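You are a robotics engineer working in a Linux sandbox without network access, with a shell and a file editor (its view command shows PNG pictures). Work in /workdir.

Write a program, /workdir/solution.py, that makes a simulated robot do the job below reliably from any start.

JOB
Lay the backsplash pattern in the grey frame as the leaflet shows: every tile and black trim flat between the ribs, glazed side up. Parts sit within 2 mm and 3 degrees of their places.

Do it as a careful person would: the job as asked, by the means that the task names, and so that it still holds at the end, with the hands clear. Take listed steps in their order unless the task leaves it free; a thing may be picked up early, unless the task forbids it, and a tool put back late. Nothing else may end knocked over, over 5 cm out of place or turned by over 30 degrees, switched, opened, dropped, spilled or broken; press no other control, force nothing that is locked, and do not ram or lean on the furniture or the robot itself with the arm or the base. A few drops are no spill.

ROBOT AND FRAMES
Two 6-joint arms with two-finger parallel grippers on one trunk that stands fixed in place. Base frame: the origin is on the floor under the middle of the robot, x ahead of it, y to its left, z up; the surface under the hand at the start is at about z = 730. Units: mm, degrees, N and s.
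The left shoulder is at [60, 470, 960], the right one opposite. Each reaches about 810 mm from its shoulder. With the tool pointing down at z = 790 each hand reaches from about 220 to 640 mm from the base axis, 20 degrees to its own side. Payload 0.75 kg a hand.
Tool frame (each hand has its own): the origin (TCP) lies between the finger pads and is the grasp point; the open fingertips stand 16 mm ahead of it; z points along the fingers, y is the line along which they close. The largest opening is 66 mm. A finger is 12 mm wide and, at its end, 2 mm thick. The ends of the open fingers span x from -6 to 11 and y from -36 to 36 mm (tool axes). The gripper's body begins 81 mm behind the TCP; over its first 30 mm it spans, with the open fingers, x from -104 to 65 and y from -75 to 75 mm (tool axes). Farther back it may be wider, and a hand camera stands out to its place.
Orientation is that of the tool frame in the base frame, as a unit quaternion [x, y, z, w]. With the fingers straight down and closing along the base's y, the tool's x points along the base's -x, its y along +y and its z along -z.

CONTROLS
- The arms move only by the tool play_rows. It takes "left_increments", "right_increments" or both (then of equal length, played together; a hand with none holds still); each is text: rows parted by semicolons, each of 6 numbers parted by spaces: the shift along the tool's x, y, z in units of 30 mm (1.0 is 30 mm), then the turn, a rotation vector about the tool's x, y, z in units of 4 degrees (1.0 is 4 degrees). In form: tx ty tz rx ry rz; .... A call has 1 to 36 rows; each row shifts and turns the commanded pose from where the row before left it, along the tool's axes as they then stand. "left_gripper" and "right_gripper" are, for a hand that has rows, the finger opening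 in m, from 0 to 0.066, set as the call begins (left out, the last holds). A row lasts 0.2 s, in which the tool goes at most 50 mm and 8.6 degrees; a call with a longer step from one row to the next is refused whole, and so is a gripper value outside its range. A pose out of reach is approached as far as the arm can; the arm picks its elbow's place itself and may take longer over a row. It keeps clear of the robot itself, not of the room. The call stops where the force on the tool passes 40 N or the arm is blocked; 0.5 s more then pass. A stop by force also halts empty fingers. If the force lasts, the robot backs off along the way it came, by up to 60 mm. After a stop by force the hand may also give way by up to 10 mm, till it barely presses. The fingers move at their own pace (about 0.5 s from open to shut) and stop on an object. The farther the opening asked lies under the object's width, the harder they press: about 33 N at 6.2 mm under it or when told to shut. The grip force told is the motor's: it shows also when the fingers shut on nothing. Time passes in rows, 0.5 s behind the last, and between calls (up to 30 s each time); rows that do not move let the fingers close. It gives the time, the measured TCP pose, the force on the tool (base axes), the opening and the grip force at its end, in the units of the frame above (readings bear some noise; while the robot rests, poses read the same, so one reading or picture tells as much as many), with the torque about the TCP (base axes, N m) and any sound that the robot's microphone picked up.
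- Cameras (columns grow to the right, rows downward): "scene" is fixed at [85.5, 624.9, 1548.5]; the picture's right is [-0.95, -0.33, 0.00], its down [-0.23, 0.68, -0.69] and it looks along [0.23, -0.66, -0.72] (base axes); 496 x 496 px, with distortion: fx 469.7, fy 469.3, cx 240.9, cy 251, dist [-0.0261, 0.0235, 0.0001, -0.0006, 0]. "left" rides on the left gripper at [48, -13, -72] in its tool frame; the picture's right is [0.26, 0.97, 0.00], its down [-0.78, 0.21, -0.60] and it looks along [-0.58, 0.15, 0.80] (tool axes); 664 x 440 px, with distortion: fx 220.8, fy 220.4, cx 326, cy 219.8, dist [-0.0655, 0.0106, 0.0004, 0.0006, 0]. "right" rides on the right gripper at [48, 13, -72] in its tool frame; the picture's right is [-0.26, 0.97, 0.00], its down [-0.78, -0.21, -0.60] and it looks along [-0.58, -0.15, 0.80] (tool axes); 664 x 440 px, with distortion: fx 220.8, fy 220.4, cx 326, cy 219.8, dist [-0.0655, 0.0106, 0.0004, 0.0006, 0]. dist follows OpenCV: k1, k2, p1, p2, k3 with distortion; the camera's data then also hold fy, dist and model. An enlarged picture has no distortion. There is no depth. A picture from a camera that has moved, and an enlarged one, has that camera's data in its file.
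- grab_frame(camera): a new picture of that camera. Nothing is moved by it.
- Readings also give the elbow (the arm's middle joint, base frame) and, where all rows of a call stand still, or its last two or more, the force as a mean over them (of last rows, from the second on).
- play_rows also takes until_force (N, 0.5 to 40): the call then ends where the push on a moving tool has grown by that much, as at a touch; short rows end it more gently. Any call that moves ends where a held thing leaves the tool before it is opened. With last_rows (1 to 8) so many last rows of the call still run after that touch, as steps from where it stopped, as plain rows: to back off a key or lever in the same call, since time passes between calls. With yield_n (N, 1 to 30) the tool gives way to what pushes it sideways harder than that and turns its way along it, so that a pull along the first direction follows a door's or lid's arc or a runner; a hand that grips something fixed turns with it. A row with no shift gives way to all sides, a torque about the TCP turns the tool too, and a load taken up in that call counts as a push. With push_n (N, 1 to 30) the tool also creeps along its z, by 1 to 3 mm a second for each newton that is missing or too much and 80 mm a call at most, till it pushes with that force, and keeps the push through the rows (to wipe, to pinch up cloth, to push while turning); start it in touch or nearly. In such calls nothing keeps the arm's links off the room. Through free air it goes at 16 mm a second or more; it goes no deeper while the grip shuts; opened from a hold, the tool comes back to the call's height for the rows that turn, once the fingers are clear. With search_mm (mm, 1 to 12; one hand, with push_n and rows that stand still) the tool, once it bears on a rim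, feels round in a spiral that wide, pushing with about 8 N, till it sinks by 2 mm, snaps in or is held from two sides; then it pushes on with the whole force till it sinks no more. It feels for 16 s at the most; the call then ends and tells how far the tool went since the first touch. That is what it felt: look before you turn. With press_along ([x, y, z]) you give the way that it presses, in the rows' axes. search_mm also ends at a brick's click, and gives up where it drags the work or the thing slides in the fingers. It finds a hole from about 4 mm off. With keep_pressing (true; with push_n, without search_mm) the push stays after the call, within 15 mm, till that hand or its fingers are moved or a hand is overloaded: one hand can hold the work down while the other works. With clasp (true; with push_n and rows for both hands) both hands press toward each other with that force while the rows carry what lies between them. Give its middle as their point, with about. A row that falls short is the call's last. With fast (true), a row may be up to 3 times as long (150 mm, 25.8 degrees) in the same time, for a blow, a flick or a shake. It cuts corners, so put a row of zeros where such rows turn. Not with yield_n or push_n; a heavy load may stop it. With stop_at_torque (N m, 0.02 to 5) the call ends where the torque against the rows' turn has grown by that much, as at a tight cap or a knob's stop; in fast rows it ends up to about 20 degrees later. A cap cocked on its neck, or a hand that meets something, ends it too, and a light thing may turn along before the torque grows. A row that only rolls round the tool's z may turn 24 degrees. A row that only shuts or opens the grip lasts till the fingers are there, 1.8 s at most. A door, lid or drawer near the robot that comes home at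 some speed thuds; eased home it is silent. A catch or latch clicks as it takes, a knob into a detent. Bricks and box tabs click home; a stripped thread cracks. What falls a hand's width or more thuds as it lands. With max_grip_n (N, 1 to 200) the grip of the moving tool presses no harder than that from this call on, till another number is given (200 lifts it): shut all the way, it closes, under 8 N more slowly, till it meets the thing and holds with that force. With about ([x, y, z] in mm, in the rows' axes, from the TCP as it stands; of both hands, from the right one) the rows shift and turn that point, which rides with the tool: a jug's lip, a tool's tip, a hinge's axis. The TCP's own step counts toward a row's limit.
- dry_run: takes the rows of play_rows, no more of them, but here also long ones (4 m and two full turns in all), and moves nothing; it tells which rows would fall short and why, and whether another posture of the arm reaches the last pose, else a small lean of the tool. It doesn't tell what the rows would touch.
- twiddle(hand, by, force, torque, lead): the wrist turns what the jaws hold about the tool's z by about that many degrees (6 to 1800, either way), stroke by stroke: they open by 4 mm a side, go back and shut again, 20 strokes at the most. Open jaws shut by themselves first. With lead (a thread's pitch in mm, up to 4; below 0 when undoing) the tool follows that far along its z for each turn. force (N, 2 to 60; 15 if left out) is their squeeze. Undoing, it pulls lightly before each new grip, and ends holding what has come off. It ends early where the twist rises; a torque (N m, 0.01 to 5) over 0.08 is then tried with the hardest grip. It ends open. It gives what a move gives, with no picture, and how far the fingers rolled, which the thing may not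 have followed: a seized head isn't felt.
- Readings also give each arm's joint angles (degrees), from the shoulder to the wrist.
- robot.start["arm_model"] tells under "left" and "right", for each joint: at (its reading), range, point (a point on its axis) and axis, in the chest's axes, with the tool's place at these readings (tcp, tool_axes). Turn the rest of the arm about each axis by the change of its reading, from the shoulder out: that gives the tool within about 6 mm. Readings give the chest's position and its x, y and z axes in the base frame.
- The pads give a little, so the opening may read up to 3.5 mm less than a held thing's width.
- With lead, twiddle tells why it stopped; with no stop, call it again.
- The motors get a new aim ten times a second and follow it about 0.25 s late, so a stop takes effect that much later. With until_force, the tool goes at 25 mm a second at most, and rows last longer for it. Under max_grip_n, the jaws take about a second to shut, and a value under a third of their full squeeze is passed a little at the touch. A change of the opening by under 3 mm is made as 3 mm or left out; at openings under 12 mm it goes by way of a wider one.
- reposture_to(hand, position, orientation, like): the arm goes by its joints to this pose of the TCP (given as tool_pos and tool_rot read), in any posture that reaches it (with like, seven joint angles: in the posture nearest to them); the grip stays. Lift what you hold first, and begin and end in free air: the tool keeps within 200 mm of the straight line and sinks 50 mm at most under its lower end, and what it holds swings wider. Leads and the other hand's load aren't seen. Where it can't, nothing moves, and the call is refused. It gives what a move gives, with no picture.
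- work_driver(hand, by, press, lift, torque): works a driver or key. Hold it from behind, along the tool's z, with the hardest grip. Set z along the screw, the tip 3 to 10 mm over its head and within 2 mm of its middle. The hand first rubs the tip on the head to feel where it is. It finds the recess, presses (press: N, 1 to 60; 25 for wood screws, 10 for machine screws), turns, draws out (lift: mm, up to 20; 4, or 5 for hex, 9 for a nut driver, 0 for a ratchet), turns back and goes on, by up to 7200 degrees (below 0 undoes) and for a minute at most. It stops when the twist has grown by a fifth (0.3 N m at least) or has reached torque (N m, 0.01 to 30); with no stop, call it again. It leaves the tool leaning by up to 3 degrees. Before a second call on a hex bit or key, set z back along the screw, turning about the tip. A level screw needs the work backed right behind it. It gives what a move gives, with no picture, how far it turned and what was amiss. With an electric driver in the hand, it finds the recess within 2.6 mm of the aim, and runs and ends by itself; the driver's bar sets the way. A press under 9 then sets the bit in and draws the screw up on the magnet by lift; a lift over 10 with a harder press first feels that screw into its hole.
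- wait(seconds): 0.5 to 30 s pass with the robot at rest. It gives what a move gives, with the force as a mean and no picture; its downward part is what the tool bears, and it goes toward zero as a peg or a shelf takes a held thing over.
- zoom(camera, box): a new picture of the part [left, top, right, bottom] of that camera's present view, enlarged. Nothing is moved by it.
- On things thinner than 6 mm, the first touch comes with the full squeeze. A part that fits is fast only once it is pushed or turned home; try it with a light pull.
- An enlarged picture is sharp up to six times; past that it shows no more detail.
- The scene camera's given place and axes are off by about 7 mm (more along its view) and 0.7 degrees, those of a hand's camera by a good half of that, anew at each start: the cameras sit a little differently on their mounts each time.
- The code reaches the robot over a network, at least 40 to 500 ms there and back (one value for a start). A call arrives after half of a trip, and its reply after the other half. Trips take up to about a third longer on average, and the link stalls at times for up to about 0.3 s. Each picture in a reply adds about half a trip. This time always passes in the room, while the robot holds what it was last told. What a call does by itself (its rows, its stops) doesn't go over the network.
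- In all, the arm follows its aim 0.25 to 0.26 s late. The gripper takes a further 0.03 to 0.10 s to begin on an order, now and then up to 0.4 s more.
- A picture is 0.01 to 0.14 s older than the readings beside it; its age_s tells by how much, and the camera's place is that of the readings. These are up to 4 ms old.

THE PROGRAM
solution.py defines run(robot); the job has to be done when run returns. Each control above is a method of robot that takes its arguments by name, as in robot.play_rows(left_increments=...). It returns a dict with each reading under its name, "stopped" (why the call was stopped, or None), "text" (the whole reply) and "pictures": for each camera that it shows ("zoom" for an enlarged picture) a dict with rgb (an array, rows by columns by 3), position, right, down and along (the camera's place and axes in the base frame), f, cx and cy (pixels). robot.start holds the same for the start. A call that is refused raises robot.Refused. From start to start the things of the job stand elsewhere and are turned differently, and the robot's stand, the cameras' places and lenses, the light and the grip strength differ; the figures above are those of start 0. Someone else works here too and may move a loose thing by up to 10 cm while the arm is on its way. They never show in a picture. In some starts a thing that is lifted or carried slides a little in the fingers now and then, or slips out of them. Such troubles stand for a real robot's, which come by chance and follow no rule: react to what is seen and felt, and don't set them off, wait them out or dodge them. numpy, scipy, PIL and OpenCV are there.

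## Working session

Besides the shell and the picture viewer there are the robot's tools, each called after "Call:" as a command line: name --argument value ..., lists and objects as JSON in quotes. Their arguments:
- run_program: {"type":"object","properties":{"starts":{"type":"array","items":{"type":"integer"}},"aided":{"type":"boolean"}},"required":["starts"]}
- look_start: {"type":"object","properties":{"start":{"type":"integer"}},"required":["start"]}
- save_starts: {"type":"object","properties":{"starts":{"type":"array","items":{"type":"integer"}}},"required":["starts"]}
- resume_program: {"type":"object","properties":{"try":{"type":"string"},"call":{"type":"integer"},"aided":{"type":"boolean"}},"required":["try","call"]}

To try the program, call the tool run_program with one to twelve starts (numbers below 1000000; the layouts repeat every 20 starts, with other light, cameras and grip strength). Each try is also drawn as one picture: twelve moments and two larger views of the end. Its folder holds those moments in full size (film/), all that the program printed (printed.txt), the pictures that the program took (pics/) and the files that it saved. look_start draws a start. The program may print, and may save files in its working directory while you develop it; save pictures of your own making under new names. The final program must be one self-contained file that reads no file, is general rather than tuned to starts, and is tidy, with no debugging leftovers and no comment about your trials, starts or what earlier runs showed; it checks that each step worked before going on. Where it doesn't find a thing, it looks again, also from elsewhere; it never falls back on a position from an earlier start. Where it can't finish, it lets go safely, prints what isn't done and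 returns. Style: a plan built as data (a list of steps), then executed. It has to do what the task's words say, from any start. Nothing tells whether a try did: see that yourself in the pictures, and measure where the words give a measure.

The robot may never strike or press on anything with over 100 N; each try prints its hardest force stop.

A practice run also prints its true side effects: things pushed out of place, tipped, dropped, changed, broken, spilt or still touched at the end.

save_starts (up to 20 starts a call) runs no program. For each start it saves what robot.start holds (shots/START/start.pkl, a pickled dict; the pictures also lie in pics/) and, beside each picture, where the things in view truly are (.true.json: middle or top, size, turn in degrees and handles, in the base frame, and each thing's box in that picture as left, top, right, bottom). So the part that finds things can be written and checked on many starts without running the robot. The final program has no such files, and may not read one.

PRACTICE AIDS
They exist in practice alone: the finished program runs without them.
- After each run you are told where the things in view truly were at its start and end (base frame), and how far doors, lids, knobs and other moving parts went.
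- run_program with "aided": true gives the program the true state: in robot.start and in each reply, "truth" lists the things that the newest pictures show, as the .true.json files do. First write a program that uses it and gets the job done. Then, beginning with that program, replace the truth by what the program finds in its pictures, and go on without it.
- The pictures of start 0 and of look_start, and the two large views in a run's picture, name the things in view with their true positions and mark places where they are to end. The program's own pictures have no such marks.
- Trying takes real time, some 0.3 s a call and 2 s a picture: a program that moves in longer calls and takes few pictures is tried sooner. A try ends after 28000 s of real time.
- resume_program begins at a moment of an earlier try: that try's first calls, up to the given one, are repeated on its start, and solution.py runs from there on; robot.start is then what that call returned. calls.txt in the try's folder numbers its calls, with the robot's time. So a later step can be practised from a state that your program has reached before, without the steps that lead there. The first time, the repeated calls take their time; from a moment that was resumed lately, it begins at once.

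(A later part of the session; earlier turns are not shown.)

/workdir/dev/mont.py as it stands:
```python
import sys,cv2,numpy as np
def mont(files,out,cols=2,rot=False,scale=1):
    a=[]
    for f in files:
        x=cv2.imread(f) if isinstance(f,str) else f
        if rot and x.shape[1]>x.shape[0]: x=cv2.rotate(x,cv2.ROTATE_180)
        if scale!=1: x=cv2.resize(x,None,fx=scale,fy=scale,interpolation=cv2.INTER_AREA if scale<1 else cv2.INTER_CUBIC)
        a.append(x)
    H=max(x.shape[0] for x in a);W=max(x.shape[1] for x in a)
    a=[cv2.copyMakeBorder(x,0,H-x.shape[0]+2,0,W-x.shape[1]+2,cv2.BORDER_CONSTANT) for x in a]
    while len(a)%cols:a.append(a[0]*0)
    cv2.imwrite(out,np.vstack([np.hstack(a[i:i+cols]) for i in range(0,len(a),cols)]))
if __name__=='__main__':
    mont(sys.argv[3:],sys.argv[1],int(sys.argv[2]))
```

```bash
cd /workdir/dev/src; cat 60_cell.py 80_run.py
```

```text
# ---------------------------------------------------------------- looking

FLOOR_SPOTS = box_corners(np.arange(-1.5, 2) * GRID, np.arange(-2.5, 3) * GRID, (0,))
# The views for the calibration: the arm, the point of the frame, the distance and the hand's yaw. The first comes
# again at the end, which shows whether the frame has stayed where it was.
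CALIBRATION_VIEWS = [(side, (x, y * sign, 0), distance, yaw * sign) for side, sign in SIDES.items()
                     for x, y, distance, yaw in ((-40, 40, 200, -10), (-20, 70, 170, -70), (-60, 20, 150, 10))]
CALIBRATION_VIEWS += CALIBRATION_VIEWS[:1]
# Where the cameras look for loose parts, from the frame's middle: first the likely spots, then the whole board.
LIKELY_SPOTS = [(-110, 340), (-60, 250), (30, 330), (-170, -40), (-110, -340), (-60, -230), (10, -360)]
BOARD_SPOTS = list(itertools.product((-180, -60, 60), range(-420, 421, 105)))
# How far a seated part's corners may seem to be from their places: along, across and in height. A close look tells
# the height well, and what lies flat on the floor there is within the play of the ribs.
AT_A_GLANCE, SEATED_TILE, SEATED_TRIM = (PLAY + 0.9, PLAY + 0.9, 2.4), (4.0, 4.0, 2.4), (10.0, 4.0, 2.8)


class Failure(Exception):
    """A step that did not work."""


class Cell:
    """The robot, and what it knows about the frame and the parts."""

    def __init__(self, robot):
        self.robot = robot
        self.arms = {side: Arm(robot, side) for side in SIDES}
        self.calibration = Calibration(self.arms)
        self.parts = []
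        self.board = None

    @property
    def frame(self):
        return self.calibration.frame

    @property
    def laid(self):
        return [part for part in self.parts if part.place]

    @property
    def missing(self):
        return Counter(place.kind for place in PLACES) - Counter(part.kind for part in self.parts)

    def others(self, part):
        return [other for other in self.parts if other is not part]

    def look(self, arm, tag=""):
        view = View(arm, self.robot.grab_frame(camera=arm.side)["pictures"][arm.side])
        snap(self, arm, tag)  # DEV
        return view

    def travel(self, arm, goal, **options):
        stopped = arm.travel(goal, **options)
        if stopped:
            raise Failure(f"the {arm.side} arm stopped on its way: {stopped}")

    def use(self, side):
        """This arm, with the other one out of its way."""
        for other in self.arms.values():
            if other.side != side and norm((other.pose - parking(other.side))[:3, 3]) > 30:
                self.travel(other, parking(other.side))
        return self.arms[side]

    def look_at(self, target, distance, yaws=(0,), side=None, slant=0):
        """A picture of this point, by the given or else the nearer arm; None if neither can get a view of it."""
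        for arm in sorted(self.arms.values(), key=lambda arm: (arm.side != side, norm(target - shoulder(arm.side)))):
            pose = viewpoint(arm, target, distance, yaws, slant)
            if pose is not None:
                self.travel(self.use(arm.side), pose, opening=FULL_OPENING)
                return self.look(arm, "at")
        return None

    def see_frame(self, view, doubt=0.0):
        """The frame's pose in this picture, which also corrects the calibration. None if the frame is not where
        it is expected, or not within about doubt of there."""
        if view is None:
            return None
        pose, prior = self.calibration.expect(view)
        fit = fit_frame(view, pose, prior + spread(doubt, doubt, 0, 0, 0, doubt / 5), self.parts)
        say("frame", view.arm.side, fit.agreeing, fit.visible, "moved", twist(inv(pose) @ fit.pose))  # DEV
        surprise = np.abs(twist(inv(pose) @ fit.pose)[[0, 1, 5]])
        excess = (surprise - 3 * np.sqrt(np.diag(prior)[[0, 1, 5]])).max()
        if fit.support < 0.65 or fit.agreeing < 60 or not doubt and excess > (3 if norm(pose[:3, 3]) < 330 else 0):
            return None
        if excess > 0:
            self.calibration.loosen(norm(surprise[:2]), surprise[2])
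        self.calibration.update(view, fit)
        for part in self.laid:
            part.pose = self.frame @ part.seat
        return inv(view.from_base) @ fit.pose

    def find_frame(self):
        """Searches for the frame from high above, in case it has been moved."""
        for spot in ((-20, 0, 0), (-20, 90, 0), (-20, -90, 0), (-100, 0, 0)):
            if self.see_frame(self.look_at(apply(self.frame, spot), 300), doubt=50) is not None:
                return
        raise Failure("the frame is not to be found")

    def measure(self, view, frame, part, doubt):
        """Corrects a part's pose by a picture, against the frame's pose in it if that is known. Returns the doubt
        that is left, or None if the picture does not show the part."""
        correction = np.eye(4) if frame is None else frame @ inv(self.frame)
        fit = view and locate(view, part, doubt, self.others(part), view.from_base @ correction)
        if fit is None:
            return None
        view_error = spread(0.4, 0.4, 0.3, 0.1, 0.1, 0.1) * (1 if frame is not None else 16)
        return inv(inv(doubt) + fit.information / 4) + view_error

    def inspect(self, part, doubt, side=None, slants=(15, 50)):
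        """Measures a part from close by, from above and aslant. Returns the doubt that is left."""
        left = None
        for slant in slants:
            view = self.look_at(part.pose[:3, 3], 120 + 0.22 * part.size[0], part.view_yaws, side, slant)
            now = self.measure(view, self.see_frame(view), part, doubt if left is None else left)
            left = left if now is None else now
        if left is None:
            raise Failure("the part is not where it should be")
        return left

    def confirm_seat(self, part, place, doubt, tolerance):
        """Whether the part, as measured, lies flat in its place. If so, it counts as laid."""
        seat = part.nearest_turn(self.frame @ place.pose)
        say("SEAT", place.name, np.abs(part.offsets_from(seat)).max(0), twist(inv(seat) @ part.pose), np.sqrt(np.diag(doubt)), truth(self, part, place.pose))  # DEV
        if part.fallen or np.any(np.abs(part.offsets_from(seat)) > tolerance):
            return False
        error = twist(inv(seat) @ part.pose)
        x, y, *_, yaw = error - doubt[:, 2:5] @ np.linalg.solve(doubt[2:5, 2:5], error[2:5])
        part.pose = seat @ motion(*np.clip((x, y), -PLAY, PLAY), rz=yaw)
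        part.place, part.seat = place, inv(self.frame) @ part.pose
        return True

    def check_seat(self, part, place, view=None, side=None, along=0.0):
        """Looks whether a part lies flat in its place; if it does not, the part's pose is known afterwards.
        A tile may be cleared by a picture at hand. The part may be off by about so much along its length."""
        doubt = spread(3 + along, 3, 2.5, 0.1, 0.9, 1.2) if part.is_trim else spread(2 + along, 2, 2, 3, 3, 2)
        frame, expected = self.see_frame(view), part.pose
        left = None if frame is None else self.measure(view, frame, part, doubt)
        if left is not None and max(left[0, 0], left[1, 1]) < 2.5 and self.confirm_seat(part, place, left, AT_A_GLANCE):
            return True
        part.pose = expected
        left = self.inspect(part, doubt, side)
        return self.confirm_seat(part, place, left, SEATED_TRIM if part.is_trim else SEATED_TILE)

    def calibrate_by(self, side, spot, distance, yaw):
        view = self.look_at(apply(self.frame, spot), distance, (yaw,), side)
        seen = self.see_frame(view) is not None
        if seen and view.arm.grey is None:
            floor = view.project(apply(view.from_base @ self.frame, FLOOR_SPOTS))
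            view.arm.grey = np.median(view.at(view.rgb, floor[~view.at(view.covered(), floor)]), 0)
        return seen

    def calibrate(self):
        """Finds the frame, and from its ribs how the arms and their cameras truly stand."""
        views = [View(arm, self.robot.start["pictures"][side]) for side, arm in self.arms.items()]
        for view in views:
            view.arm.mount_error = twist(camera_mount(view.arm.side) @ locate_fingers(view).pose)
        seen = inv(views[0].from_base) @ fit_frame(views[0], *self.calibration.expect(views[0]), []).pose
        self.calibration.frame_state[:2] = seen[:2, 3]
        self.calibration.doubt_all(20)
        for arm in self.arms.values():
            arm.reposture(parking(arm.side))
        for _ in range(4):
            if all(self.calibrate_by(*view) for view in CALIBRATION_VIEWS):
                self.board = motion(*seen[:2, 3], FLOOR_Z)
                return
            self.calibration.doubt_all(20)
            self.find_frame()
        raise Failure("the views of the frame do not agree")

    def discover(self, view, stray):
        """Takes note of those missing parts that lie in this picture. What does not stand on the bare board, or has
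        strayed, is looked at closely."""
        for fallen, shape, colour in itertools.product((0, 1), SIZES, GLAZES):
            blank = Part(colour, shape, None, fallen)
            wanted = blank.kind in self.missing and (blank.is_trim or not fallen)
            for part in guesses(view, blank, self.frame, self.board, self.parts) if wanted else ():
                if part.kind not in self.missing:
                    break
                doubt = bed(part, self.frame, self.parts)
                fit = locate(view, part, doubt, self.parts, view.from_base)
                if fit and is_new(view, part, fit, self.frame, self.parts):
                    part.stray = bool(stray or fallen or part.pose[2, 3] > BOARD_Z + part.size[2] + 3)
                    with suppress(Failure):
                        if part.stray:
                            self.inspect(part, doubt)
                        say("   found", part.colour, part.shape, part.fallen, twist(part.pose))  # DEV
                        self.parts.append(part)

    def survey(self, lost=None):
        """Looks over the board until every part is accounted for, first of all where this one was lost."""
        spots = [apply(self.frame, (*spot, 0)) for spot in LIKELY_SPOTS + BOARD_SPOTS]
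        looks = []
        if lost:
            near = np.array([*lost.pose[:2, 3], FLOOR_Z])
            spots.sort(key=lambda spot: norm(spot - near))
            looks = [(near, distance, lost.view_yaws) for distance in (240, 340)]
        for look in looks + [(spot, 330, yaws) for yaws in ((0,), (90, -90)) for spot in spots]:
            view = self.missing and self.look_at(*look)
            if view:
                self.discover(view, stray=lost is not None)
        say("survey missing", dict(self.missing), len(self.parts))  # DEV

    def look_for(self, *parts):
        """Forgets where these parts were, and finds the frame and all that is missing anew."""
        self.parts = [part for part in self.parts if part not in parts]
        self.find_frame()
        self.survey(*parts[-1:])


# ---------------------------------------------------------------- the plan

def fill(cell, place):
    """Brings a part to this place, and starts afresh from whatever goes wrong on the way."""
    failures, trouble = Counter(), "it does not lie flat"
    for _ in range(16):
        step = Planner(list(cell.arms.values()), cell.frame, cell.board, cell.parts, failures).next_step(place)
        if step is None:
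            failures["plan"] += 1
            if failures["plan"] > 2:
                raise Failure(f"no part for the {place.name} is within reach")
            cell.look_for(*(part for part in cell.parts if part.kind == place.kind and not part.place))
            continue
        g = step.grip; say("STEP", place.name, step.action, step.arm.side, f"{g.lean}/{g.roll}/{g.offset}/{g.depth}", "call", cell.robot.n, (step.target.toward, step.target.roll, round(heading(step.target.seat)), step.target.slack[0]) if step.action == "lay" else step.target if step.action == "shove" else "")  # DEV
        hand = Hand(cell, step, place, failures)
        try:
            hand.work()
        except (Failure, cell.robot.Refused) as failure:
            trouble = str(failure)
            print(f"{place.name}: {trouble}")
            hand.let_go()
            cell.look_for(step.part)
        if step.part.place:
            return
    raise Failure(trouble)


def fill_outward(cell, places):
    """Fills a row from the robot's midline outward, so that the places hardest to reach have no neighbours yet."""
    for place in sorted(places, key=lambda place: abs((cell.frame @ place.pose)[1, 3])):
        fill(cell, place)


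def check_pattern(cell):
    """Looks at every laid part once more, and lays again any that is out of its place."""
    for place in PLACES:
        part = next(part for part in cell.parts if part.place == place)
        part.place = None
        try:
            cell.check_seat(part, place, None if part.is_trim else cell.look_at(part.pose[:3, 3], 140))
        except Failure:
            cell.look_for(part)
        if not part.place:
            fill(cell, place)


PLAN = [("find the frame", Cell.calibrate, ()),
        ("find the parts", Cell.survey, ()),
        ("lay the far row of tiles", fill_outward, (LEAFLET[0],)),
        *((f"lay the {place.name}", fill, (place,)) for place in itertools.chain(*LEAFLET[1:])),
        ("check the pattern", check_pattern, ())]


def run(robot):
    cell = Cell(robot)
    for number, (name, action, arguments) in enumerate(PLAN):
        try:
            action(cell, *arguments)
            checkpoint(cell, number)  # DEV
        except (Failure, robot.Refused) as failure:
            print(f"Could not {name}: {failure}. Not done: {', '.join(step[0] for step in PLAN[number:])}.")
            break
    for arm in cell.arms.values():
        arm.travel(parking(arm.side))
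```

```bash
cd /workdir/dev/src; cat 70_hand.py; cat ../dbg.py; cat ../e30.py
```

```text
# ---------------------------------------------------------------- handling

class Hand:
    """An arm at work on one step toward filling a place."""

    def __init__(self, cell, step, place, failures):
        self.cell, self.step, self.part, self.place, self.failures = cell, step, step.part, place, failures
        self.arm = cell.use(step.arm.side)
        self.frame, self.origin, self.in_tool = cell.frame, None, None

    def work(self):
        part = self.part
        if not part.stray and (part.is_trim or self.step.action == "shove"):
            self.cell.inspect(part, spread(10, 8, 1, 0.1, 0.1, 3), self.arm.side, slants=(0,))
        part.pose = part.pose @ motion(rz=self.step.turn)
        part.fallen *= -1 if self.step.turn == 180 else 1
        getattr(self, self.step.action)()

    @property
    def holds(self):
        return abs(self.arm.opening - (self.part.size[1] - 1)) < 2.5 + abs(self.step.grip.roll) / 8

    def tool_for(self, pose):
        return pose @ inv(self.in_tool)

    def grasp(self, height=0.0):
        return self.part.pose @ motion(z=height) @ self.step.grip.tool

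    def follow(self):
        if self.in_tool is not None:
            self.part.pose = self.arm.pose @ self.in_tool

    def move(self, *waypoints, **options):
        stopped = self.arm.move(*waypoints, **options)
        self.follow()
        if stopped:
            raise Failure(f"the {self.arm.side} arm stopped: {stopped}")

    def carry(self, goal):
        """Carries the part just above all that lies on the board."""
        tops = [apply(other.pose, other.corners())[:, 2].max() for other in self.cell.others(self.part)]
        load = np.vstack([apply(self.in_tool, self.part.corners()), HAND_UNDERSIDE])
        try:
            self.cell.travel(self.arm, goal, height=max(tops) + CARRY_CLEARANCE, load=load)
        finally:
            self.follow()

    def fit(self, view, pose, doubt):
        """The pose in the camera of the part, which lies in the hand's shadow."""
        if self.part.colour == "white":
            view = view.brightened(apply(pose, self.part.grid(-8)))
        return fit_part(view, self.part, pose, doubt, self.cell.others(self.part))

    def approach(self):
        """Comes down toward the part, measuring it on the way. A trim is too narrow to show how far away it is, so
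        the frame beside it is measured too."""
        cell, part = self.cell, self.part
        cell.travel(self.arm, self.grasp(PICK_HOVER), opening=max(self.step.grip.opening, part.size[1] + 8))
        for height, shift in ((PICK_HOVER, 8), (12, 3)):
            if height < PICK_HOVER:
                self.move(self.grasp(height))
            view = cell.look(self.arm, "pick")
            if part.is_trim or part.stray:
                cell.see_frame(view)
            tip = 0.7 + part.stray
            doubt = spread(3, shift, 0.6, 0.1, 0.15, 2) if part.is_trim else spread(shift, shift, 3, tip, tip, 3)
            fit = self.fit(view, view.from_base @ part.pose, doubt)
            say("part", fit.agreeing, fit.visible, "moved", twist(inv(view.from_base @ part.pose) @ fit.pose), fit.information[0, 0].round())  # DEV
            if fit.support > 0.55 and fit.agreeing >= 20:
                part.pose = inv(view.from_base) @ fit.pose
            elif height == PICK_HOVER or fit.visible > 40:
                raise Failure("the part is no longer where it was seen")

    def come_down(self):
        self.part.stray = True
        self.arm.settle(self.grasp(), (2.5, 1.2, 2.0))
        say("grasp miss", twist(inv(self.grasp()) @ self.arm.pose))  # DEV
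        if not self.arm.is_at(self.grasp(), (5.0, 2.5, 4.0)):
            self.failures[self.arm.side, self.step.grip] += 1
            raise Failure("the fingers did not come down beside the part")

    def take_hold(self):
        """Notes how the part sits between the shut fingers, whose pads line it up."""
        held = inv(self.arm.pose) @ self.part.pose
        self.in_tool = motion(held[0, 3], 0, held[2, 3], ry=np.degrees(np.arctan2(-held[0, 2], -held[2, 2]))) @ DOWN

    def pick(self):
        arm = self.arm
        self.approach()
        self.come_down()
        arm.grip(0)
        if not self.holds:
            self.failures[arm.side, self.step.grip] += 1
            raise Failure("the fingers did not get hold of the part")
        self.take_hold()
        self.origin = arm.pose
        self.move(raised(arm.pose, 25))
        self.see_held(self.cell.look(arm, "lifted"), spread(2, 0.7, 1.2, 1, 1.2, 1))

    def see_held(self, view, doubt):
        """Corrects how the part sits between the fingers. A tile has slid farther than the doubt allows only if that
        fits the picture clearly better."""
        pose = view.from_tool @ self.in_tool
        fit = self.fit(view, pose, spread(1, 0.7, 0.3, 0.7, 0.7, 0.7) if self.part.is_trim else doubt)
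        if fit.support < 0.88 and not self.part.is_trim:
            slid = self.fit(view, pose, spread(2, 0.7, 4, 1, 4, 1))
            fit = slid if slid.agreeing > fit.agreeing + 0.12 * slid.visible else fit
        say("held", fit.agreeing, fit.visible, "moved", twist(inv(view.from_tool @ self.in_tool) @ fit.pose), self.arm.opening)  # DEV
        if fit.support > 0.5:
            self.in_tool = inv(view.from_tool) @ fit.pose
        self.follow()

    def look(self, tag="", at_part=True):
        """Measures the frame, and the held part in the same picture; false if the frame does not show in it."""
        if not self.holds:
            raise Failure("the part has left the fingers")
        view = self.cell.look(self.arm, tag)
        if at_part:
            self.see_held(view, spread(0.5, 0.4, 0.5, 0.4, 0.8, 0.4))
        frame = self.cell.see_frame(view)
        self.frame = self.cell.frame if frame is None else frame
        self.follow()
        return frame is not None

    def release(self):
        self.arm.grip(self.part.size[1] + (10 if self.part.is_trim else 8))
        self.in_tool = None
        self.arm.move(raised(self.arm.pose, 35), step=12, learn=0)

    def let_go(self):
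        """After a failure: puts back what is still held, and comes clear."""
        if self.in_tool is not None and self.holds:
            with suppress(Failure):
                self.carry(raised(self.origin, LAY_HOVER))
                self.move(self.origin, step=6, learn=0)
        if self.in_tool is None:
            self.arm.move(raised(self.arm.pose, 3), learn=0)
        self.release()

    def set_down(self, pose):
        """Lowers the held part until it stands at this pose, and lets go."""
        self.carry(raised(self.tool_for(pose), LAY_HOVER))
        self.look("rest")
        self.arm.settle(raised(self.tool_for(pose), 6), (3.0, 2.0, 1.5), tries=2)
        self.move(raised(self.tool_for(pose), -1.5), learn=0, step=3)
        self.release()
        self.part.pose = pose

    def put_down(self):
        self.pick()
        self.set_down(self.step.target)

    def clear_away(self):
        rest, hemmed_in = self.step.target
        self.pick()
        self.set_down(rest)
        self.cell.look_for(hemmed_in)

    def stand_up(self):
        """Holds a fallen trim out to the other hand, which takes it by its sides and puts it down upright."""
        cell, part, giver, (meeting, step) = self.cell, self.part, self.arm, self.step.target
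        taker = step.arm
        self.pick()
        self.carry(shifted(giver.pose, MEETING + (40, 130 * SIDES[giver.side], -25) - giver.pose[:3, 3]))
        self.carry(self.tool_for(meeting))
        self.look("meeting")
        upright = part.pose @ by_glaze(part.fallen) @ motion(rz=step.turn)
        cell.travel(taker, upright @ step.grip.tool @ motion(z=-45), opening=40)
        cell.see_frame(cell.look(taker, "taker"))
        taker.move(upright @ step.grip.tool, step=8)
        say("taker miss", twist(inv(upright @ step.grip.tool) @ taker.pose), taker.adrift); cell.look(taker, "taking")  # DEV
        taker.grip(0)
        say("taker", taker.opening, giver.opening)  # DEV
        if abs(taker.opening - step.part.size[1]) > 3:
            taker.back_off()
            cell.use(giver.side)
            raise Failure("the other hand did not get hold of the trim")
        self.arm, self.step, part.pose, part.fallen = taker, step, upright, 0
        self.take_hold()
        self.origin = self.tool_for(step.target)
        giver.back_off()
        cell.use(taker.side)
        self.look("taken")
        self.set_down(step.target)

    def shove(self):
        """Pushes the part along with the fingertips, and looks where it has got to."""
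        cell, arm, part, distance = self.cell, self.arm, self.part, self.step.target
        ahead = part.pose[:3, 0] * np.sign(distance)
        self.failures["shove"] += 1
        cell.travel(arm, self.grasp(PICK_HOVER), opening=self.step.grip.opening)
        cell.see_frame(cell.look(arm, "shove"))
        self.come_down()
        end = shifted(self.grasp(), ahead * (abs(distance) + RUN_UP))
        self.move(shifted(end, -ahead * min(abs(distance), 12)), step=5, learn=0)
        self.move(end, step=2, learn=0)
        say("shoved", twist(inv(end) @ arm.pose)[:3], arm.lead)  # DEV
        self.move(shifted(arm.pose, -4 * ahead), shifted(arm.pose, (0, 0, 35) - 8 * ahead), step=8, learn=0)
        part.pose = shifted(part.pose, ahead * abs(distance)) @ motion(rz=-self.step.turn)
        seat = part.nearest_turn(cell.frame @ self.place.pose)
        if norm((part.pose - seat)[:3, 3]) < 12:
            part.pose = seat
            cell.check_seat(part, self.place, side=arm.side, along=abs(distance) / 6)
        else:
            cell.inspect(part, spread(10, 10, 3, 0.1 if part.is_trim else 4, 2, 8), arm.side)

    def tool_at(self, gap):
        return self.tool_for(self.frame @ self.step.target.pose(self.part, gap))

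    def gap(self):
        """How far the part is from home in its corner of the ribs: along, across and above."""
        entry = self.step.target
        corner = entry.corner(self.part)
        edge = np.array([corner, corner * (-1, 1, 1)])
        gaps = (apply(inv(self.frame @ entry.seat) @ self.part.pose, edge) - edge) * (*-entry.toward, 1)
        if self.part.is_trim:
            return gaps.mean(0) - (0, 0, self.part.size[0] / 2 * np.radians(entry.pitch))
        return np.array([gaps[0, 0], gaps[:, 1].max(), gaps[:, 2].min()])

    def land(self):
        """Lowers the part beside its corner of the ribs."""
        slack = self.step.target.slack
        self.arm.settle(self.tool_at((*slack, 9)), (1.5, 2.0, 0.8), tries=3)
        self.follow()
        say("gap above", self.gap())  # DEV
        self.move(self.tool_at((*slack, 0.5)), step=4, learn=0)
        self.look("landed", at_part=not self.part.is_trim)
        say("gap landed", self.gap(), twist(inv(self.frame @ self.step.target.pose(self.part, (0, 0, 0))) @ self.part.pose)[3:], self.arm.lead)  # DEV

    def insert_tile(self):
        """Lands a tile and slides it home in small steps, barely touching. True once a picture shows it there."""
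        self.land()
        home, urge = np.array([0.5, 0.5, 2.2]), np.zeros(3)
        for _ in range(10):
            gap = self.gap()
            if gap[:2].min() < -3:
                return False
            if np.all(gap < home):
                self.look("seated")
                say("gap seated", self.gap())  # DEV
                if np.all(self.gap() < home + 0.3) and self.gap()[:2].min() > -3:
                    return True
                continue
            apart = gap > home
            aim = np.where(apart, np.maximum(gap - 3, -0.7) - urge, np.clip(gap, -1.3, 0) - 0.2)
            aim[2] = min(0.8 - urge[2], max(gap[2], -1) + 0.5)
            if gap[2] > 4 and urge[2] < 2:
                aim[:2] = np.clip(gap[:2], 1.2, self.step.target.slack)
            self.move(self.tool_at(aim), step=3, learn=0)
            stuck = apart & (self.gap() > gap - 0.4)
            urge = np.where(stuck, np.minimum(urge + 0.8, 3.2), urge * apart / 2)
            home += 0.15 * stuck
            say("gap", self.gap(), "aimed", aim, twist(inv(self.frame @ self.step.target.pose(self.part, gap)) @ self.part.pose)[3:], self.arm.lead)  # DEV
        return False

    def insert_trim(self):
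        """Lands a trim and draws it across, against the inner rib. True if it has sunk in there."""
        along = self.step.target.slack[0]
        self.move(self.tool_at((*self.step.target.slack, LAY_HOVER + 14)))
        self.land()
        for across, height in ((-3, -1), (-4.5, -2), (-6, -2)):
            self.move(self.tool_at((along, 2, height)), self.tool_at((along, across, height)), step=1.5, learn=0)
            say("gap across", self.gap(), twist(inv(self.frame @ self.step.target.seat) @ self.part.pose), self.arm.lead)  # DEV
            home = -2.5 < self.gap()[1] < 2.2 and self.gap()[2] < 2.2
            if home:
                break
        self.arm.relax()
        return home

    def lookout(self):
        """The tool's pose above the place. A trim is held farther in, where it stands out against the tiles."""
        along, across = self.step.target.slack
        if not self.part.is_trim:
            return self.tool_at((along, across, LAY_HOVER))
        poses = [self.tool_at((along, inward, LAY_HOVER + 18)) for inward in (-40, -25, 0)]
        return next((pose for pose in poses if self.arm.reaches(pose, 1) and clear_of_trunk(self.arm, pose, 14)), poses[-1])

    def lay(self):
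        """Puts the part into its place, lets go and looks how it lies."""
        cell, part, entry = self.cell, self.part, self.step.target
        self.pick()
        for attempt in range(2):
            if part.is_trim or not attempt:
                self.carry(self.lookout())
                if not self.look("hover"):
                    raise Failure("the frame is no longer where it was seen")
            if self.insert_trim() if part.is_trim else self.insert_tile():
                break
        self.release()
        self.failures[self.arm.side, entry.direction] += 1
        self.failures["shove"] = 0
        if part.is_trim:
            part.pose = cell.frame @ replace(entry, roll=0).pose(part, (entry.slack[0], 0, 0))
            cell.check_seat(part, self.place, side=self.arm.side, along=4)
        else:
            part.pose = cell.frame @ entry.seat
            cell.check_seat(part, self.place, cell.look(self.arm, "laid"), self.arm.side)

# ---- development harness (not part of the final program)
import pickle as _pk, time as _tm, traceback as _tb, copy as _cp
np.set_printoptions(precision=2,suppress=True,linewidth=200)
import builtins as _b, re as _re
_F=[]
def print(*a):
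    if not _F: _F.append(open('dbg.txt','w',buffering=1))
    _F[0].write(_re.sub(r'np.float\d+','',' '.join(map(str,a)))+'\n')
class Logged:
    drop=None
    def __init__(s,robot,n0=0):
        s._r=robot;s.start=robot.start;s.Refused=robot.Refused;s.log=[('start',{},s._strip(robot.start),0)];s.n=n0;s.last=robot.start
    def _strip(s,r):
        r=dict(r)
        if r.get('pictures'): r['pictures']={k:{a:b for a,b in p.items() if a!='rgb'} for k,p in r['pictures'].items()}
        return r
    def __getattr__(s,name):
        if name.startswith('_'): raise AttributeError(name)
        def f(**kw):
            if name=='play_rows' and s.drop:
                (side,frac,op),s.drop=s.drop,None;key=side+'_increments';rows=kw[key].split(';');k=int(frac*(len(rows)-2))+1
                if len(rows)>2:
                    r=f(**{**kw,key:';'.join(rows[:k])})
                    if r['stopped']: return r
                    r=dict(f(**{key:';'.join(rows[k:k+2]),side+'_gripper':min(op,66)/1000}));r['stopped']='INJECTED drop';return r
            t=_tm.time();s.n+=1;r=getattr(s._r,name)(**kw);s.log.append((name,dict(kw),s._strip(r),_tm.time()-t))
            if 'left_tool_pos' in r: s.last=r
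            if r.get('stopped'): print('   [stopped]',r['stopped'])
            return r
        return f
    def __reduce__(s): return (dict,())
NOTES=[]
def note(robot,tag,**kw): NOTES.append(dict(n=robot.n,tag=tag,**_cp.deepcopy(kw)))
main=run
def run(robot):
    r=Logged(robot);t=_tm.time()
    try: main(r)
    except Exception: print(_tb.format_exc())
    _b.print('calls',r.n,'s',round(_tm.time()-t));print('calls',r.n,'real s',round(_tm.time()-t),'robot s',r.last['time_s'])
    _pk.dump((r.log,NOTES),open('log.pkl','wb'))
def say(*a): print('  ',*a)
def snap(cell,arm,tag):
    note(cell.robot,tag,side=arm.side,off=arm.offsets,me=arm.mount_error,grey=arm.grey,frame=cell.frame,cov=cell.calibration.covariance,
         parts=[(p.colour,p.shape,p.pose,p.place and p.place.name,p.seat,p.fallen,p.stray) for p in cell.parts])
def truth(cell,part,cellpose):
    t=next((l[2]['truth'] for l in cell.robot.log[::-1] if l[2].get('truth')),None)
    if not t or part.is_trim: return ''
    f=[x for l in cell.robot.log for x in l[2].get('truth') or [] if 'frame' in x['name']][-1]
    F=motion(*f['centre'][:2],754,rz=wrap(f['yaw']+90,180));C=F@cellpose
    c=[x for x in t if 'tile' in x['name']]
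    if not c: return 'no truth'
    x=min(c,key=lambda x:norm(np.subtract(x['centre'][:2],C[:2,3])))
    return f"TRUE {apply(inv(C),x['centre'])+(0,0,6)} yaw {wrap(x['yaw']-heading(C),90):.0f} tilt {x['tilt']} frame {f['centre'][:2]} {f['yaw']}"
def checkpoint(cell,name):
    _pk.dump(dict(n=cell.robot.n,arms={h:{k:v for k,v in a.__dict__.items() if k!='robot'} for h,a in cell.arms.items()},fs=cell.calibration.frame_state,cov=cell.calibration.covariance,
      parts=[(p.colour,p.shape,p.pose,p.place and p.place.name,p.seat,p.fallen,p.stray) for p in cell.parts]),open(f'cp_{name}.pkl','wb'));print('checkpoint',name,'call',cell.robot.n)
def restore(robot,path):
    d=_pk.load(open(path,'rb'));robot.start=_pk.load(open('/workdir/shots/0/start.pkl','rb'));c=Cell(robot);pl={p.name:p for p in itertools.chain(*LEAFLET)}
    for h,a in d['arms'].items(): c.arms[h].__dict__.update(a)
    c.calibration.frame_state=d['fs'];c.calibration.covariance=d['cov'];c.parts=[Part(a,b,p,*r,place=pl.get(n),seat=s) for a,b,p,n,s,*r in d['parts']];c.board=motion(*c.frame[:3,3])
    for a in c.arms.values():
        a.adrift=True
    return c
def restore_note(robot,folder,n):
    """state as at the picture of call n of that try (resume from that call)"""
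    log,notes=_pk.load(open(f'/workdir/runs/{folder}/log.pkl','rb'));robot.n=n;at=[l[2] for l in log[:n+1+len(log)-1-notes[-1]['n'] if 0 else n+1] if 'left_tool_pos' in l[2]][-1]
    robot.start=dict(_pk.load(open('/workdir/shots/0/start.pkl','rb')),**{k:v for k,v in at.items() if k!='pictures'});c=Cell(robot);pl={p.name:p for p in PLACES};robot.last=robot.start
    for h,a in c.arms.items():
        nt=[x for x in notes if x['side']==h and x['n']<=n][-1];a.offsets=nt['off'].copy();a.mount_error=nt['me'].copy();a.grey=nt['grey'];a.adrift=True
    nt=[x for x in notes if x['n']<=n][-1];c.calibration.frame_state=np.r_[nt['frame'][:3,3],heading(nt['frame'])];c.calibration.covariance=nt['cov']
    nt2=[x for x in notes if x['n']>n][0]
    c.parts=[Part(a,b,p,*r,place=pl.get(m),seat=s) for a,b,p,m,s,*r in nt2['parts']];c.board=motion(*c.frame[:3,3])
    return c
def where(arm,tag): print('      ',tag,'tip',apply(arm.pose,TIP),'tilt %.1f'%tilt(arm.pose),'lead',arm.lead,'F',arm.robot.last[arm.side+'_ft_force'],arm.opening)
def scene_zoom(robot,p,half=24):
    c=_pk.load(open('/workdir/shots/3/start.pkl','rb'))['pictures']['scene'];d=np.asarray(p)-c['position'];x,y,z=(d@np.array(c[k]) for k in('right','down','along'))
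    u,v=x/z*c['f']+c['cx'],y/z*c['f']+c['cy'];robot.zoom(camera='scene',box=[int(u-half),int(v-half),int(u+half),int(v+half)])

_carry=Hand.carry;DROPPED=set();RNG=[];P_TILE,P_TRIM=0.3,0.6
def carry(self,goal):
    if not RNG: RNG.append(np.random.default_rng(int(self.cell.robot.start['pictures']['left']['rgb'].sum())))
    if self.place.name not in DROPPED and RNG[0].random()<(P_TRIM if self.part.is_trim else P_TILE):
        DROPPED.add(self.place.name);self.cell.robot.drop=(self.arm.side,RNG[0].random(),self.part.size[1]+14)
    _carry(self,goal)
Hand.carry=carry
def main(robot):
    cell=Cell(robot);bad=0
    for number,(name,action,arguments) in enumerate(PLAN):
        try:
            action(cell,*arguments);checkpoint(cell,number)
        except (Failure,robot.Refused) as f:
            print('Could not',name,f);bad+=1
            break
        except StopIteration: break
    for arm in cell.arms.values(): arm.travel(parking(arm.side))
```

```bash
cd /workdir/dev; cat q52.py; cat q66.py; grep -n "SEAT green long tile at row 3, column 1" -B6 -A8 ../runs/027_start104/dbg.txt | tail -60
```

```text
from core import *
r=Run(int(sys.argv[1]),int(sys.argv[2]));ims=[]
for n in eval(sys.argv[3]):
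    nt=r.note(n);v=r.view(nt);ps=parts_of(nt)
    i=int(sys.argv[4]) if len(sys.argv)>4 else max(range(len(ps)),key=lambda i:(ps[i].stray and not ps[i].place))
    p=ps[i];print(n,nt['tag'],p.kind,twist(p.pose))
    ims.append(show_part(v,p,v.from_base@p.pose,others=ps,crop=False,k=1.5 if 0 else 2)[100:800,200:1250])
save(ims,2,scale=0.75)
from core import *
for d in sorted(glob.glob('/workdir/runs/02[67]_start*')):
    n,s=int(d[-12:-9]),int(d[-3:]);r=Run(n,s);st=dict(r.log[0][2]);arms={h:Arm(FakeRobot(st),h) for h in SIDES};c=Calibration(arms)
    v=View(arms['left'],r.picture(0,'left'));v.arm.mount_error=twist(camera_mount('left')@locate_fingers(v).pose)
    f=fit_frame(v,*c.expect(v),[]);a=(inv(v.from_base)@f.pose)[:2,3]
    nt=[x for x in r.notes if x['side']=='left'][3];v.arm.offsets=nt['off'];v.arm.mount_error=nt['me'];F=nt['frame']
    g=fit_frame(v,v.from_base@F,spread(50,50,2,1,1,8),[]);b=(inv(v.from_base)@g.pose)[:2,3]
    print(s,F[:2,3].round(),'first',a.round(),f.agreeing,f.visible,'again',b.round(),g.agreeing,g.visible)
307-   gap [-0.18  0.01 -0.32] aimed [-0.7  -0.32  0.53] [ 0.01 -0.04 -0.07] [ 0.23 -0.08 -1.12 -0.14  0.24 -0.09]
308-   held 104 111 moved [ 0.03  0.05 -0.08  0.19  0.75  0.09] 44.1
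309-   frame left 323 335 moved [ 0.01 -0.2   0.07  0.01  0.06 -0.01]
310-   gap seated [-0.06 -0.26 -1.17]
311-   frame left 436 463 moved [0.13 0.07 0.01 0.   0.01 0.03]
312-   locate long [((3.0), 132, 132, 0)] [-0.33  0.3   0.18 -0.41  0.37 -0.33]
313:   SEAT green long tile at row 3, column 1 [0.47 0.58 0.62] [-0.33  0.31  0.16 -0.41  0.37 -0.34] [0.43 0.43 0.49 1.52 0.67 0.23] TRUE [0. 0. 0.] yaw 0 tilt 0 frame [555.0, 90.0] -90.0
314-checkpoint 6 call 365
315-   STEP white long tile at row 4, column 2 lay left 0/0/0/5.0 call 365 (array([-1, -1]), 13, -90, (3.5))
316-   part 132 132 moved [ 2.13 -1.53 -0.16  0.19  0.56 -0.18] 444.0
317-   part 132 132 moved [-0.16 -0.14 -0.37  0.11 -0.13  0.01] 682.0
318-   grasp miss [ 1.85 -0.12  0.63  0.23 -0.04 -0.42]
319-   held 112 112 moved [ 1.23 -0.34 -0.21  0.09 -0.27 -0.17] 44.1
320-   held 112 112 moved [ 0.01  0.11 -0.14  0.01 -0.3  -0.08] 44.1
321-   frame left 472 490 moved [-0.01  0.34  0.49  0.02  0.05  0.07]
--
621-   locate square [((2.99), 83, 84, 0)] [-0.02  0.06  1.51  0.39  1.36 -0.11]
622-   frame left 664 688 moved [ 0.28 -0.32  0.44 -0.09  0.1   0.08]
623-   locate square [((2.84), 55, 63, 0)] [-0.34 -0.01 -0.26 -0.45  0.5  -0.11]
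624-   SEAT yellow square tile at row 3, column 2 [0.57 0.13 1.98] [-0.54 -0.11  1.22 -0.07  1.86  0.04] [0.57 0.44 0.41 0.84 0.63 0.41] TRUE [0. 0. 0.] yaw 0 tilt 0 frame [555.0, 90.0] -90.0
625-   frame left 272 272 moved [-0.56 -0.13 -0.32  0.08  0.09  0.  ]
626-   locate long [((3.0), 89, 89, 0)] [-0.4  -0.43 -1.01  0.18 -2.26  0.5 ]
627:   SEAT green long tile at row 3, column 1 [0.9  0.31 2.9 ] [-0.79 -0.16 -1.    0.18 -2.26  0.19] [0.68 0.47 0.87 1.79 2.12 0.38] TRUE [0. 0. 0.] yaw 0 tilt 0 frame [555.0, 90.0] -90.0
628-   frame left 343 343 moved [-0.01  0.1  -0.22  0.07  0.13  0.02]
629-   locate long [((2.95), 82, 86, 0)] [-0.09  0.11  1.71 -0.59  2.3  -0.24]
630-   frame left 588 658 moved [ 0.36 -0.4   0.25 -0.02  0.16  0.03]
631-   locate long [((2.99), 74, 74, 0)] [-0.26  0.08  0.2   0.22  0.36 -0.19]
632:   SEAT green long tile at row 3, column 1 [1.07 1.07 4.16] [-0.72  0.45  1.85 -0.36  2.66 -0.75] [0.62 0.5  0.94 0.91 1.02 0.34] TRUE [0. 0. 0.] yaw 0 tilt 0 frame [555.0, 90.0] -90.0
633-   frame left 1102 1102 moved [-0.01  0.04  0.5  -0.09  0.17 -0.07]
634-   locate long [((3.0), 66, 66, 0)] [-0.46  0.39 -0.04  0.21  0.03 -0.24]
635-   frame left 413 413 moved [-0.21 -0.04 -0.29  0.06  0.14 -0.04]
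636-   locate long [((2.98), 81, 83, 0)] [ 1.79  0.2  -0.93 -0.82  2.88 -0.44]
637-   frame left 645 721 moved [ 0.48 -0.24 -0.4  -0.01  0.16  0.06]
638-   locate long [((2.99), 76, 76, 0)] [-0.1   0.09 -0.54  0.5  -0.37 -0.11]
639-      found green long 0 [503.06 213.44 767.69  -0.12   2.54  -0.37]
640-   survey missing {} 20
```

```bash
cd /workdir/dev; cat core.py; sed -n 590,700p ../runs/027_start104/dbg.txt | cut -c1-220; cat ../runs/027_start104/printed.txt | tail -5
```

```text
import glob,os,pickle,json,sys,time
_d=os.path.dirname(os.path.abspath(__file__))
for _f in sorted(glob.glob(_d+'/src/[0-9]*.py')): exec(compile(open(_f).read(),_f,'exec'))
from mont import mont
np.set_printoptions(precision=2,suppress=True,linewidth=200)
class FakeRobot:
    def __init__(s,start): s.start=start
def bgr(v,k=1): return cv2.resize(v.rgb[...,::-1].astype(np.uint8),None,fx=k,fy=k,interpolation=cv2.INTER_CUBIC)
def dots(v,im,X,col=(0,0,255),k=1):
    for u in v.project(X[X[:,2]>10]):
        if abs(u).max()<5000: cv2.circle(im,tuple((((u+.5)*k-.5)*16).astype(int)),10,col,-1,cv2.LINE_AA,4)
    return im
def outl(im,m,col=(0,255,0)):
    cv2.drawContours(im,cv2.findContours(m.astype(np.uint8),cv2.RETR_LIST,cv2.CHAIN_APPROX_NONE)[0],-1,col,1);return im
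def shot(s): return pickle.load(open(f'/workdir/shots/{s}/start.pkl','rb'))
class Run:
    def __init__(s,n,st=None):
        s.dir=glob.glob(f'/workdir/runs/{n:03d}_start{"*" if st is None else st}')[0];s.log,s.notes=pickle.load(open(s.dir+'/log.pkl','rb'))
        import re;m=re.findall(r'^calls (\d+)',open((glob.glob(s.dir+'/dbg.txt')+[s.dir+'/printed.txt'])[0]).read(),re.M);k=int(m[-1])+1-len(s.log) if m else 0
        grabs=[i for i,l in enumerate(s.log) if l[0]=='grab_frame']
        if len(grabs)==len(s.notes):
            for i,nt in list(zip(grabs,s.notes))[::-1]: nt['i']=i
            out=[];last=0
            for nt in s.notes:
                seg=s.log[last:nt['i']+1];last=nt['i']+1;pad=nt['n']+1-len(out)-len(seg);out+=(seg[:1]+[('x',{},{},0)]*pad+seg[1:]) if len(seg)>1 else [('x',{},{},0)]*pad+seg
            s.log=out+s.log[last:]
        else: s.log=s.log[:1]+[('x',{},{},0)]*k+s.log[1:]
    def note(s,n): return [x for x in s.notes if x['n']==n][0]
    def picture(s,i,cam=None):
        k=cam or list(s.log[i][2]['pictures'])[0];p=dict(s.log[i][2]['pictures'][k]);p['rgb']=cv2.imread(s.file(i,k))[...,::-1].copy();return p
    def file(s,i,k):
        if i==0: return f'{s.dir}/pics/000_{k}.png'
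        fs=sorted((f for f in glob.glob(s.dir+'/pics/*.png') if '/000_' not in f),key=lambda f:int(os.path.basename(f).split('_')[0]))
        return fs[-sum(1 for l in s.log[i:] if l[2].get('pictures'))]
    def reply(s,i):
        while i and 'left_tool_pos' not in s.log[i][2]: i-=1
        return s.log[i][2] if 'left_tool_pos' in s.log[i][2] else shot(0)
    def view(s,nt):
        a=Arm(FakeRobot(s.reply(nt['n'])),nt['side']);a.offsets=nt['off'].copy();a.mount_error=nt['me'].copy();a.grey=nt['grey'];return View(a,s.picture(nt['n']))
    def commands(s,h):
        T=reading(s.log[0][2],h)
        for i,(n,kw,r,_) in enumerate(s.log):
            if n=='play_rows' and h+'_increments' in kw:
                for row in kw[h+'_increments'].split(';'): T=T@motion(*np.array(row.split(),float)*[30,30,30,4,4,4])
                yield i,T,reading(r,h),r
def show_part(v,p,pose,m=None,k=2,crop=True,others=()):
    m=v.covered() if m is None else m
    es=list(part_edges(v,p,pose,m,others));im=show_edges(v,pose,es,k,4);e=es[0]
    outl(im,cv2.resize(m.astype(np.uint8),None,fx=k,fy=k,interpolation=cv2.INTER_NEAREST),(255,128,0))
    if crop:
        u=v.project(apply(pose,e.points));c=((u.clip(0,[im.shape[1]/k,im.shape[0]/k]).min(0)+u.clip(0,[im.shape[1]/k,im.shape[0]/k]).max(0))/2*k).astype(int)
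        x0=int(np.clip(c[0]-260,0,max(0,im.shape[1]-520)));y0=int(np.clip(c[1]-220,0,max(0,im.shape[0]-440)));im=im[y0:y0+440,x0:x0+520]
    return im
def say(*a): print('  ',*a)
PL={p.name:p for p in itertools.chain(*LEAFLET)}
def parts_of(nt): return [Part(a,b,p.copy(),*r,place=PL.get(n),seat=s) for a,b,p,n,s,*r in nt['parts']]
def save(ims,cols=2,name='a',scale=1): mont(ims,f'/workdir/v/{name}.png',cols,scale=scale)
def show_edges(v,pose,sets,k=2,reach=3):
    im=bgr(v,k)
    for e in sets:
        X=apply(pose,e.points);ok=(X[:,2]>15)&(norm(X,axis=1)<2.3*v.focal)&~v.at(e.hidden,v.project(X));dots(v,im,X[ok],(0,0,255),k)
        for u in e.find(v,pose,reach)[2]: cv2.circle(im,tuple((((u+.5)*k-.5)*16).astype(int)),12,(0,255,0),-1,cv2.LINE_AA,4)
    return im
   locate square [((3.0), 49, 49, 0)] [-0.69  0.49  1.45  0.3  -0.29  0.18]
   SEAT blue square tile at row 1, column 1 [1.91 0.16 1.62] [-1.86  0.11  1.39  0.3  -0.29  0.12] [0.88 0.52 1.14 1.74 2.65 0.82] TRUE [ -1. -48.   0.] yaw 0 tilt 0 frame [555.0, 90.0] -90.0
   frame left 249 250 moved [ 0.51  0.36 -0.08  0.02 -0.04  0.07]
   locate square [((2.46), 84, 84, 0)] [ 0.83  0.12  0.02  0.02  2.17 -0.22]
   SEAT white square tile at row 1, column 2 [0.46 0.42 0.87] [-0.41 -0.38  0.02  0.01  2.17 -0.09] [0.52 0.43 0.64 1.28 0.76 0.54] TRUE [-1.  0.  0.] yaw 0 tilt 0 frame [555.0, 90.0] -90.0
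   frame left 384 384 moved [ 0.23 -0.03  0.5  -0.05 -0.04 -0.03]
   locate square [((3.0), 62, 62, 0)] [-0.4  -0.13  0.73  0.03  0.71  0.31]
   SEAT blue square tile at row 1, column 3 [1.66 0.18 1.04] [-1.66 -0.18  0.75  0.03  0.71 -0.01] [1.   0.44 0.62 1.27 1.91 0.58] TRUE [-1.  0.  0.] yaw 0 tilt 0 frame [555.0, 90.0] -90.0
   frame left 368 369 moved [ 0.08  0.11  0.31 -0.04 -0.06 -0.05]
   locate square [((2.99), 63, 63, 0)] [-0.7   0.02  0.78 -0.04  0.4   0.31]
   SEAT blue square tile at row 1, column 4 [1.97 0.38 0.96] [-1.95 -0.36  0.79 -0.04  0.4   0.05] [1.06 0.44 0.62 1.22 1.85 0.6 ] TRUE [-1.  0.  0.] yaw 0 tilt 0 frame [555.0, 90.0] -90.0
   frame left 340 344 moved [ 0.22 -0.05  0.39 -0.07 -0.   -0.04]
   locate square [((2.4), 62, 63, 0)] [ 0.52 -0.48 -0.27  0.36 -0.64  0.4 ]
   SEAT white square tile at row 1, column 5 [0.65 0.88 0.66] [-0.61 -0.85 -0.27  0.36 -0.64  0.09] [1.23 0.44 0.58 1.07 1.62 0.66] TRUE [ 0. -1.  0.] yaw 0 tilt 0 frame [555.0, 90.0] -90.0
   frame right 335 336 moved [ 0.04  0.24  0.35 -0.11 -0.04  0.05]
   locate square [((3.0), 42, 42, 0)] [ 0.22 -0.16  0.17  0.16 -0.22 -0.1 ]
   frame right 247 248 moved [ 0.13  0.18 -0.29 -0.11 -0.04  0.05]
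   locate square [((2.99), 58, 58, 0)] [ 0.96  0.19 -0.66 -0.14 -0.96 -0.26]
   frame right 170 171 moved [-0.01 -0.08 -0.54 -0.07 -0.01  0.02]
   locate square [((2.94), 60, 60, 0)] [ 0.24 -0.13  0.34  0.14  0.94  0.23]
   SEAT blue square tile at row 1, column 6 [0.44 0.45 0.34] [-0.13 -0.14 -0.32 -0.01 -0.02 -0.78] [1.11 0.43 0.42 0.71 1.2  0.48] TRUE [0. 0. 0.] yaw -1 tilt 0 frame [555.0, 90.0] -90.0
   frame left 548 548 moved [-0.51  0.18 -0.36  0.02  0.2  -0.12]
   locate long [((2.99), 110, 111, 0)] [-0.37 -0.36  1.07 -0.35  1.19  0.01]
   SEAT green long tile at row 2, column 3 [0.93 0.35 2.18] [-0.91 -0.32  1.07 -0.35  1.19 -0.03] [0.46 0.43 0.52 1.52 0.68 0.24] TRUE [-1.  0.  0.] yaw 0 tilt 0 frame [555.0, 90.0] -90.0
   frame left 278 279 moved [-0.3  -0.11 -0.53  0.05  0.05 -0.01]
   locate long [((2.7), 109, 109, 0)] [ 0.19  0.1   0.15  0.1  -0.11  0.18]
   SEAT white long tile at row 2, column 1 [0.63 0.8  0.28] [ 0.45 -0.43  0.16  0.1  -0.11 -0.44] [0.63 0.41 0.46 1.17 1.54 0.25] TRUE [0. 0. 0.] yaw 0 tilt 0 frame [555.0, 90.0] -90.0
   frame left 478 484 moved [-0.38  0.01  0.03  0.09  0.17 -0.  ]
   locate square [((3.0), 71, 71, 0)] [-0.25  0.21  1.9  -0.42 -0.99 -0.22]
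   SEAT yellow square tile at row 3, column 2 [0.46 0.08 2.44] [-0.44  0.07  1.89 -0.42 -0.99  0.03] [0.48 0.45 0.63 2.02 1.75 0.49] TRUE [0. 0. 0.] yaw 0 tilt 0 frame [555.0, 90.0] -90.0
   frame left 481 481 moved [-0.03  0.06 -0.03  0.01  0.1   0.02]
   locate square [((2.99), 83, 84, 0)] [-0.02  0.06  1.51  0.39  1.36 -0.11]
   frame left 664 688 moved [ 0.28 -0.32  0.44 -0.09  0.1   0.08]
   locate square [((2.84), 55, 63, 0)] [-0.34 -0.01 -0.26 -0.45  0.5  -0.11]
   SEAT yellow square tile at row 3, column 2 [0.57 0.13 1.98] [-0.54 -0.11  1.22 -0.07  1.86  0.04] [0.57 0.44 0.41 0.84 0.63 0.41] TRUE [0. 0. 0.] yaw 0 tilt 0 frame [555.0, 90.0] -90.0
   frame left 272 272 moved [-0.56 -0.13 -0.32  0.08  0.09  0.  ]
   locate long [((3.0), 89, 89, 0)] [-0.4  -0.43 -1.01  0.18 -2.26  0.5 ]
   SEAT green long tile at row 3, column 1 [0.9  0.31 2.9 ] [-0.79 -0.16 -1.    0.18 -2.26  0.19] [0.68 0.47 0.87 1.79 2.12 0.38] TRUE [0. 0. 0.] yaw 0 tilt 0 frame [555.0, 90.0] -90.0
   frame left 343 343 moved [-0.01  0.1  -0.22  0.07  0.13  0.02]
   locate long [((2.95), 82, 86, 0)] [-0.09  0.11  1.71 -0.59  2.3  -0.24]
   frame left 588 658 moved [ 0.36 -0.4   0.25 -0.02  0.16  0.03]
   locate long [((2.99), 74, 74, 0)] [-0.26  0.08  0.2   0.22  0.36 -0.19]
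   SEAT green long tile at row 3, column 1 [1.07 1.07 4.16] [-0.72  0.45  1.85 -0.36  2.66 -0.75] [0.62 0.5  0.94 0.91 1.02 0.34] TRUE [0. 0. 0.] yaw 0 tilt 0 frame [555.0, 90.0] -90.0
   frame left 1102 1102 moved [-0.01  0.04  0.5  -0.09  0.17 -0.07]
   locate long [((3.0), 66, 66, 0)] [-0.46  0.39 -0.04  0.21  0.03 -0.24]
   frame left 413 413 moved [-0.21 -0.04 -0.29  0.06  0.14 -0.04]
   locate long [((2.98), 81, 83, 0)] [ 1.79  0.2  -0.93 -0.82  2.88 -0.44]
   frame left 645 721 moved [ 0.48 -0.24 -0.4  -0.01  0.16  0.06]
   locate long [((2.99), 76, 76, 0)] [-0.1   0.09 -0.54  0.5  -0.37 -0.11]
      found green long 0 [503.06 213.44 767.69  -0.12   2.54  -0.37]
   survey missing {} 20
   frame left 1140 1142 moved [ 0.09  0.14  0.43 -0.08  0.17  0.02]
   locate long [((2.99), 93, 94, 0)] [ 1.18  0.18 -1.91  0.29  1.72 -0.05]
   frame left 414 416 moved [-0.26  0.02 -0.09  0.06  0.12 -0.01]
   locate long [((2.99), 83, 84, 0)] [ 0.49  0.38  0.89 -1.05  1.32 -0.39]
   frame left 651 722 moved [ 0.23 -0.15 -0.1   0.01  0.15  0.06]
   locate long [((2.99), 74, 74, 0)] [-0.07  0.11 -0.37  0.68 -0.35 -0.08]
      found green long 0 [503.28 213.47 767.87  -0.09   2.7   -0.49]
   survey missing {} 20
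Could not check the pattern: no part for the green long tile at row 3, column 1 is within reach. Not done: check the pattern.
calls 771 real s 1502 robot s 1188.9
calls 771 s 1502
```

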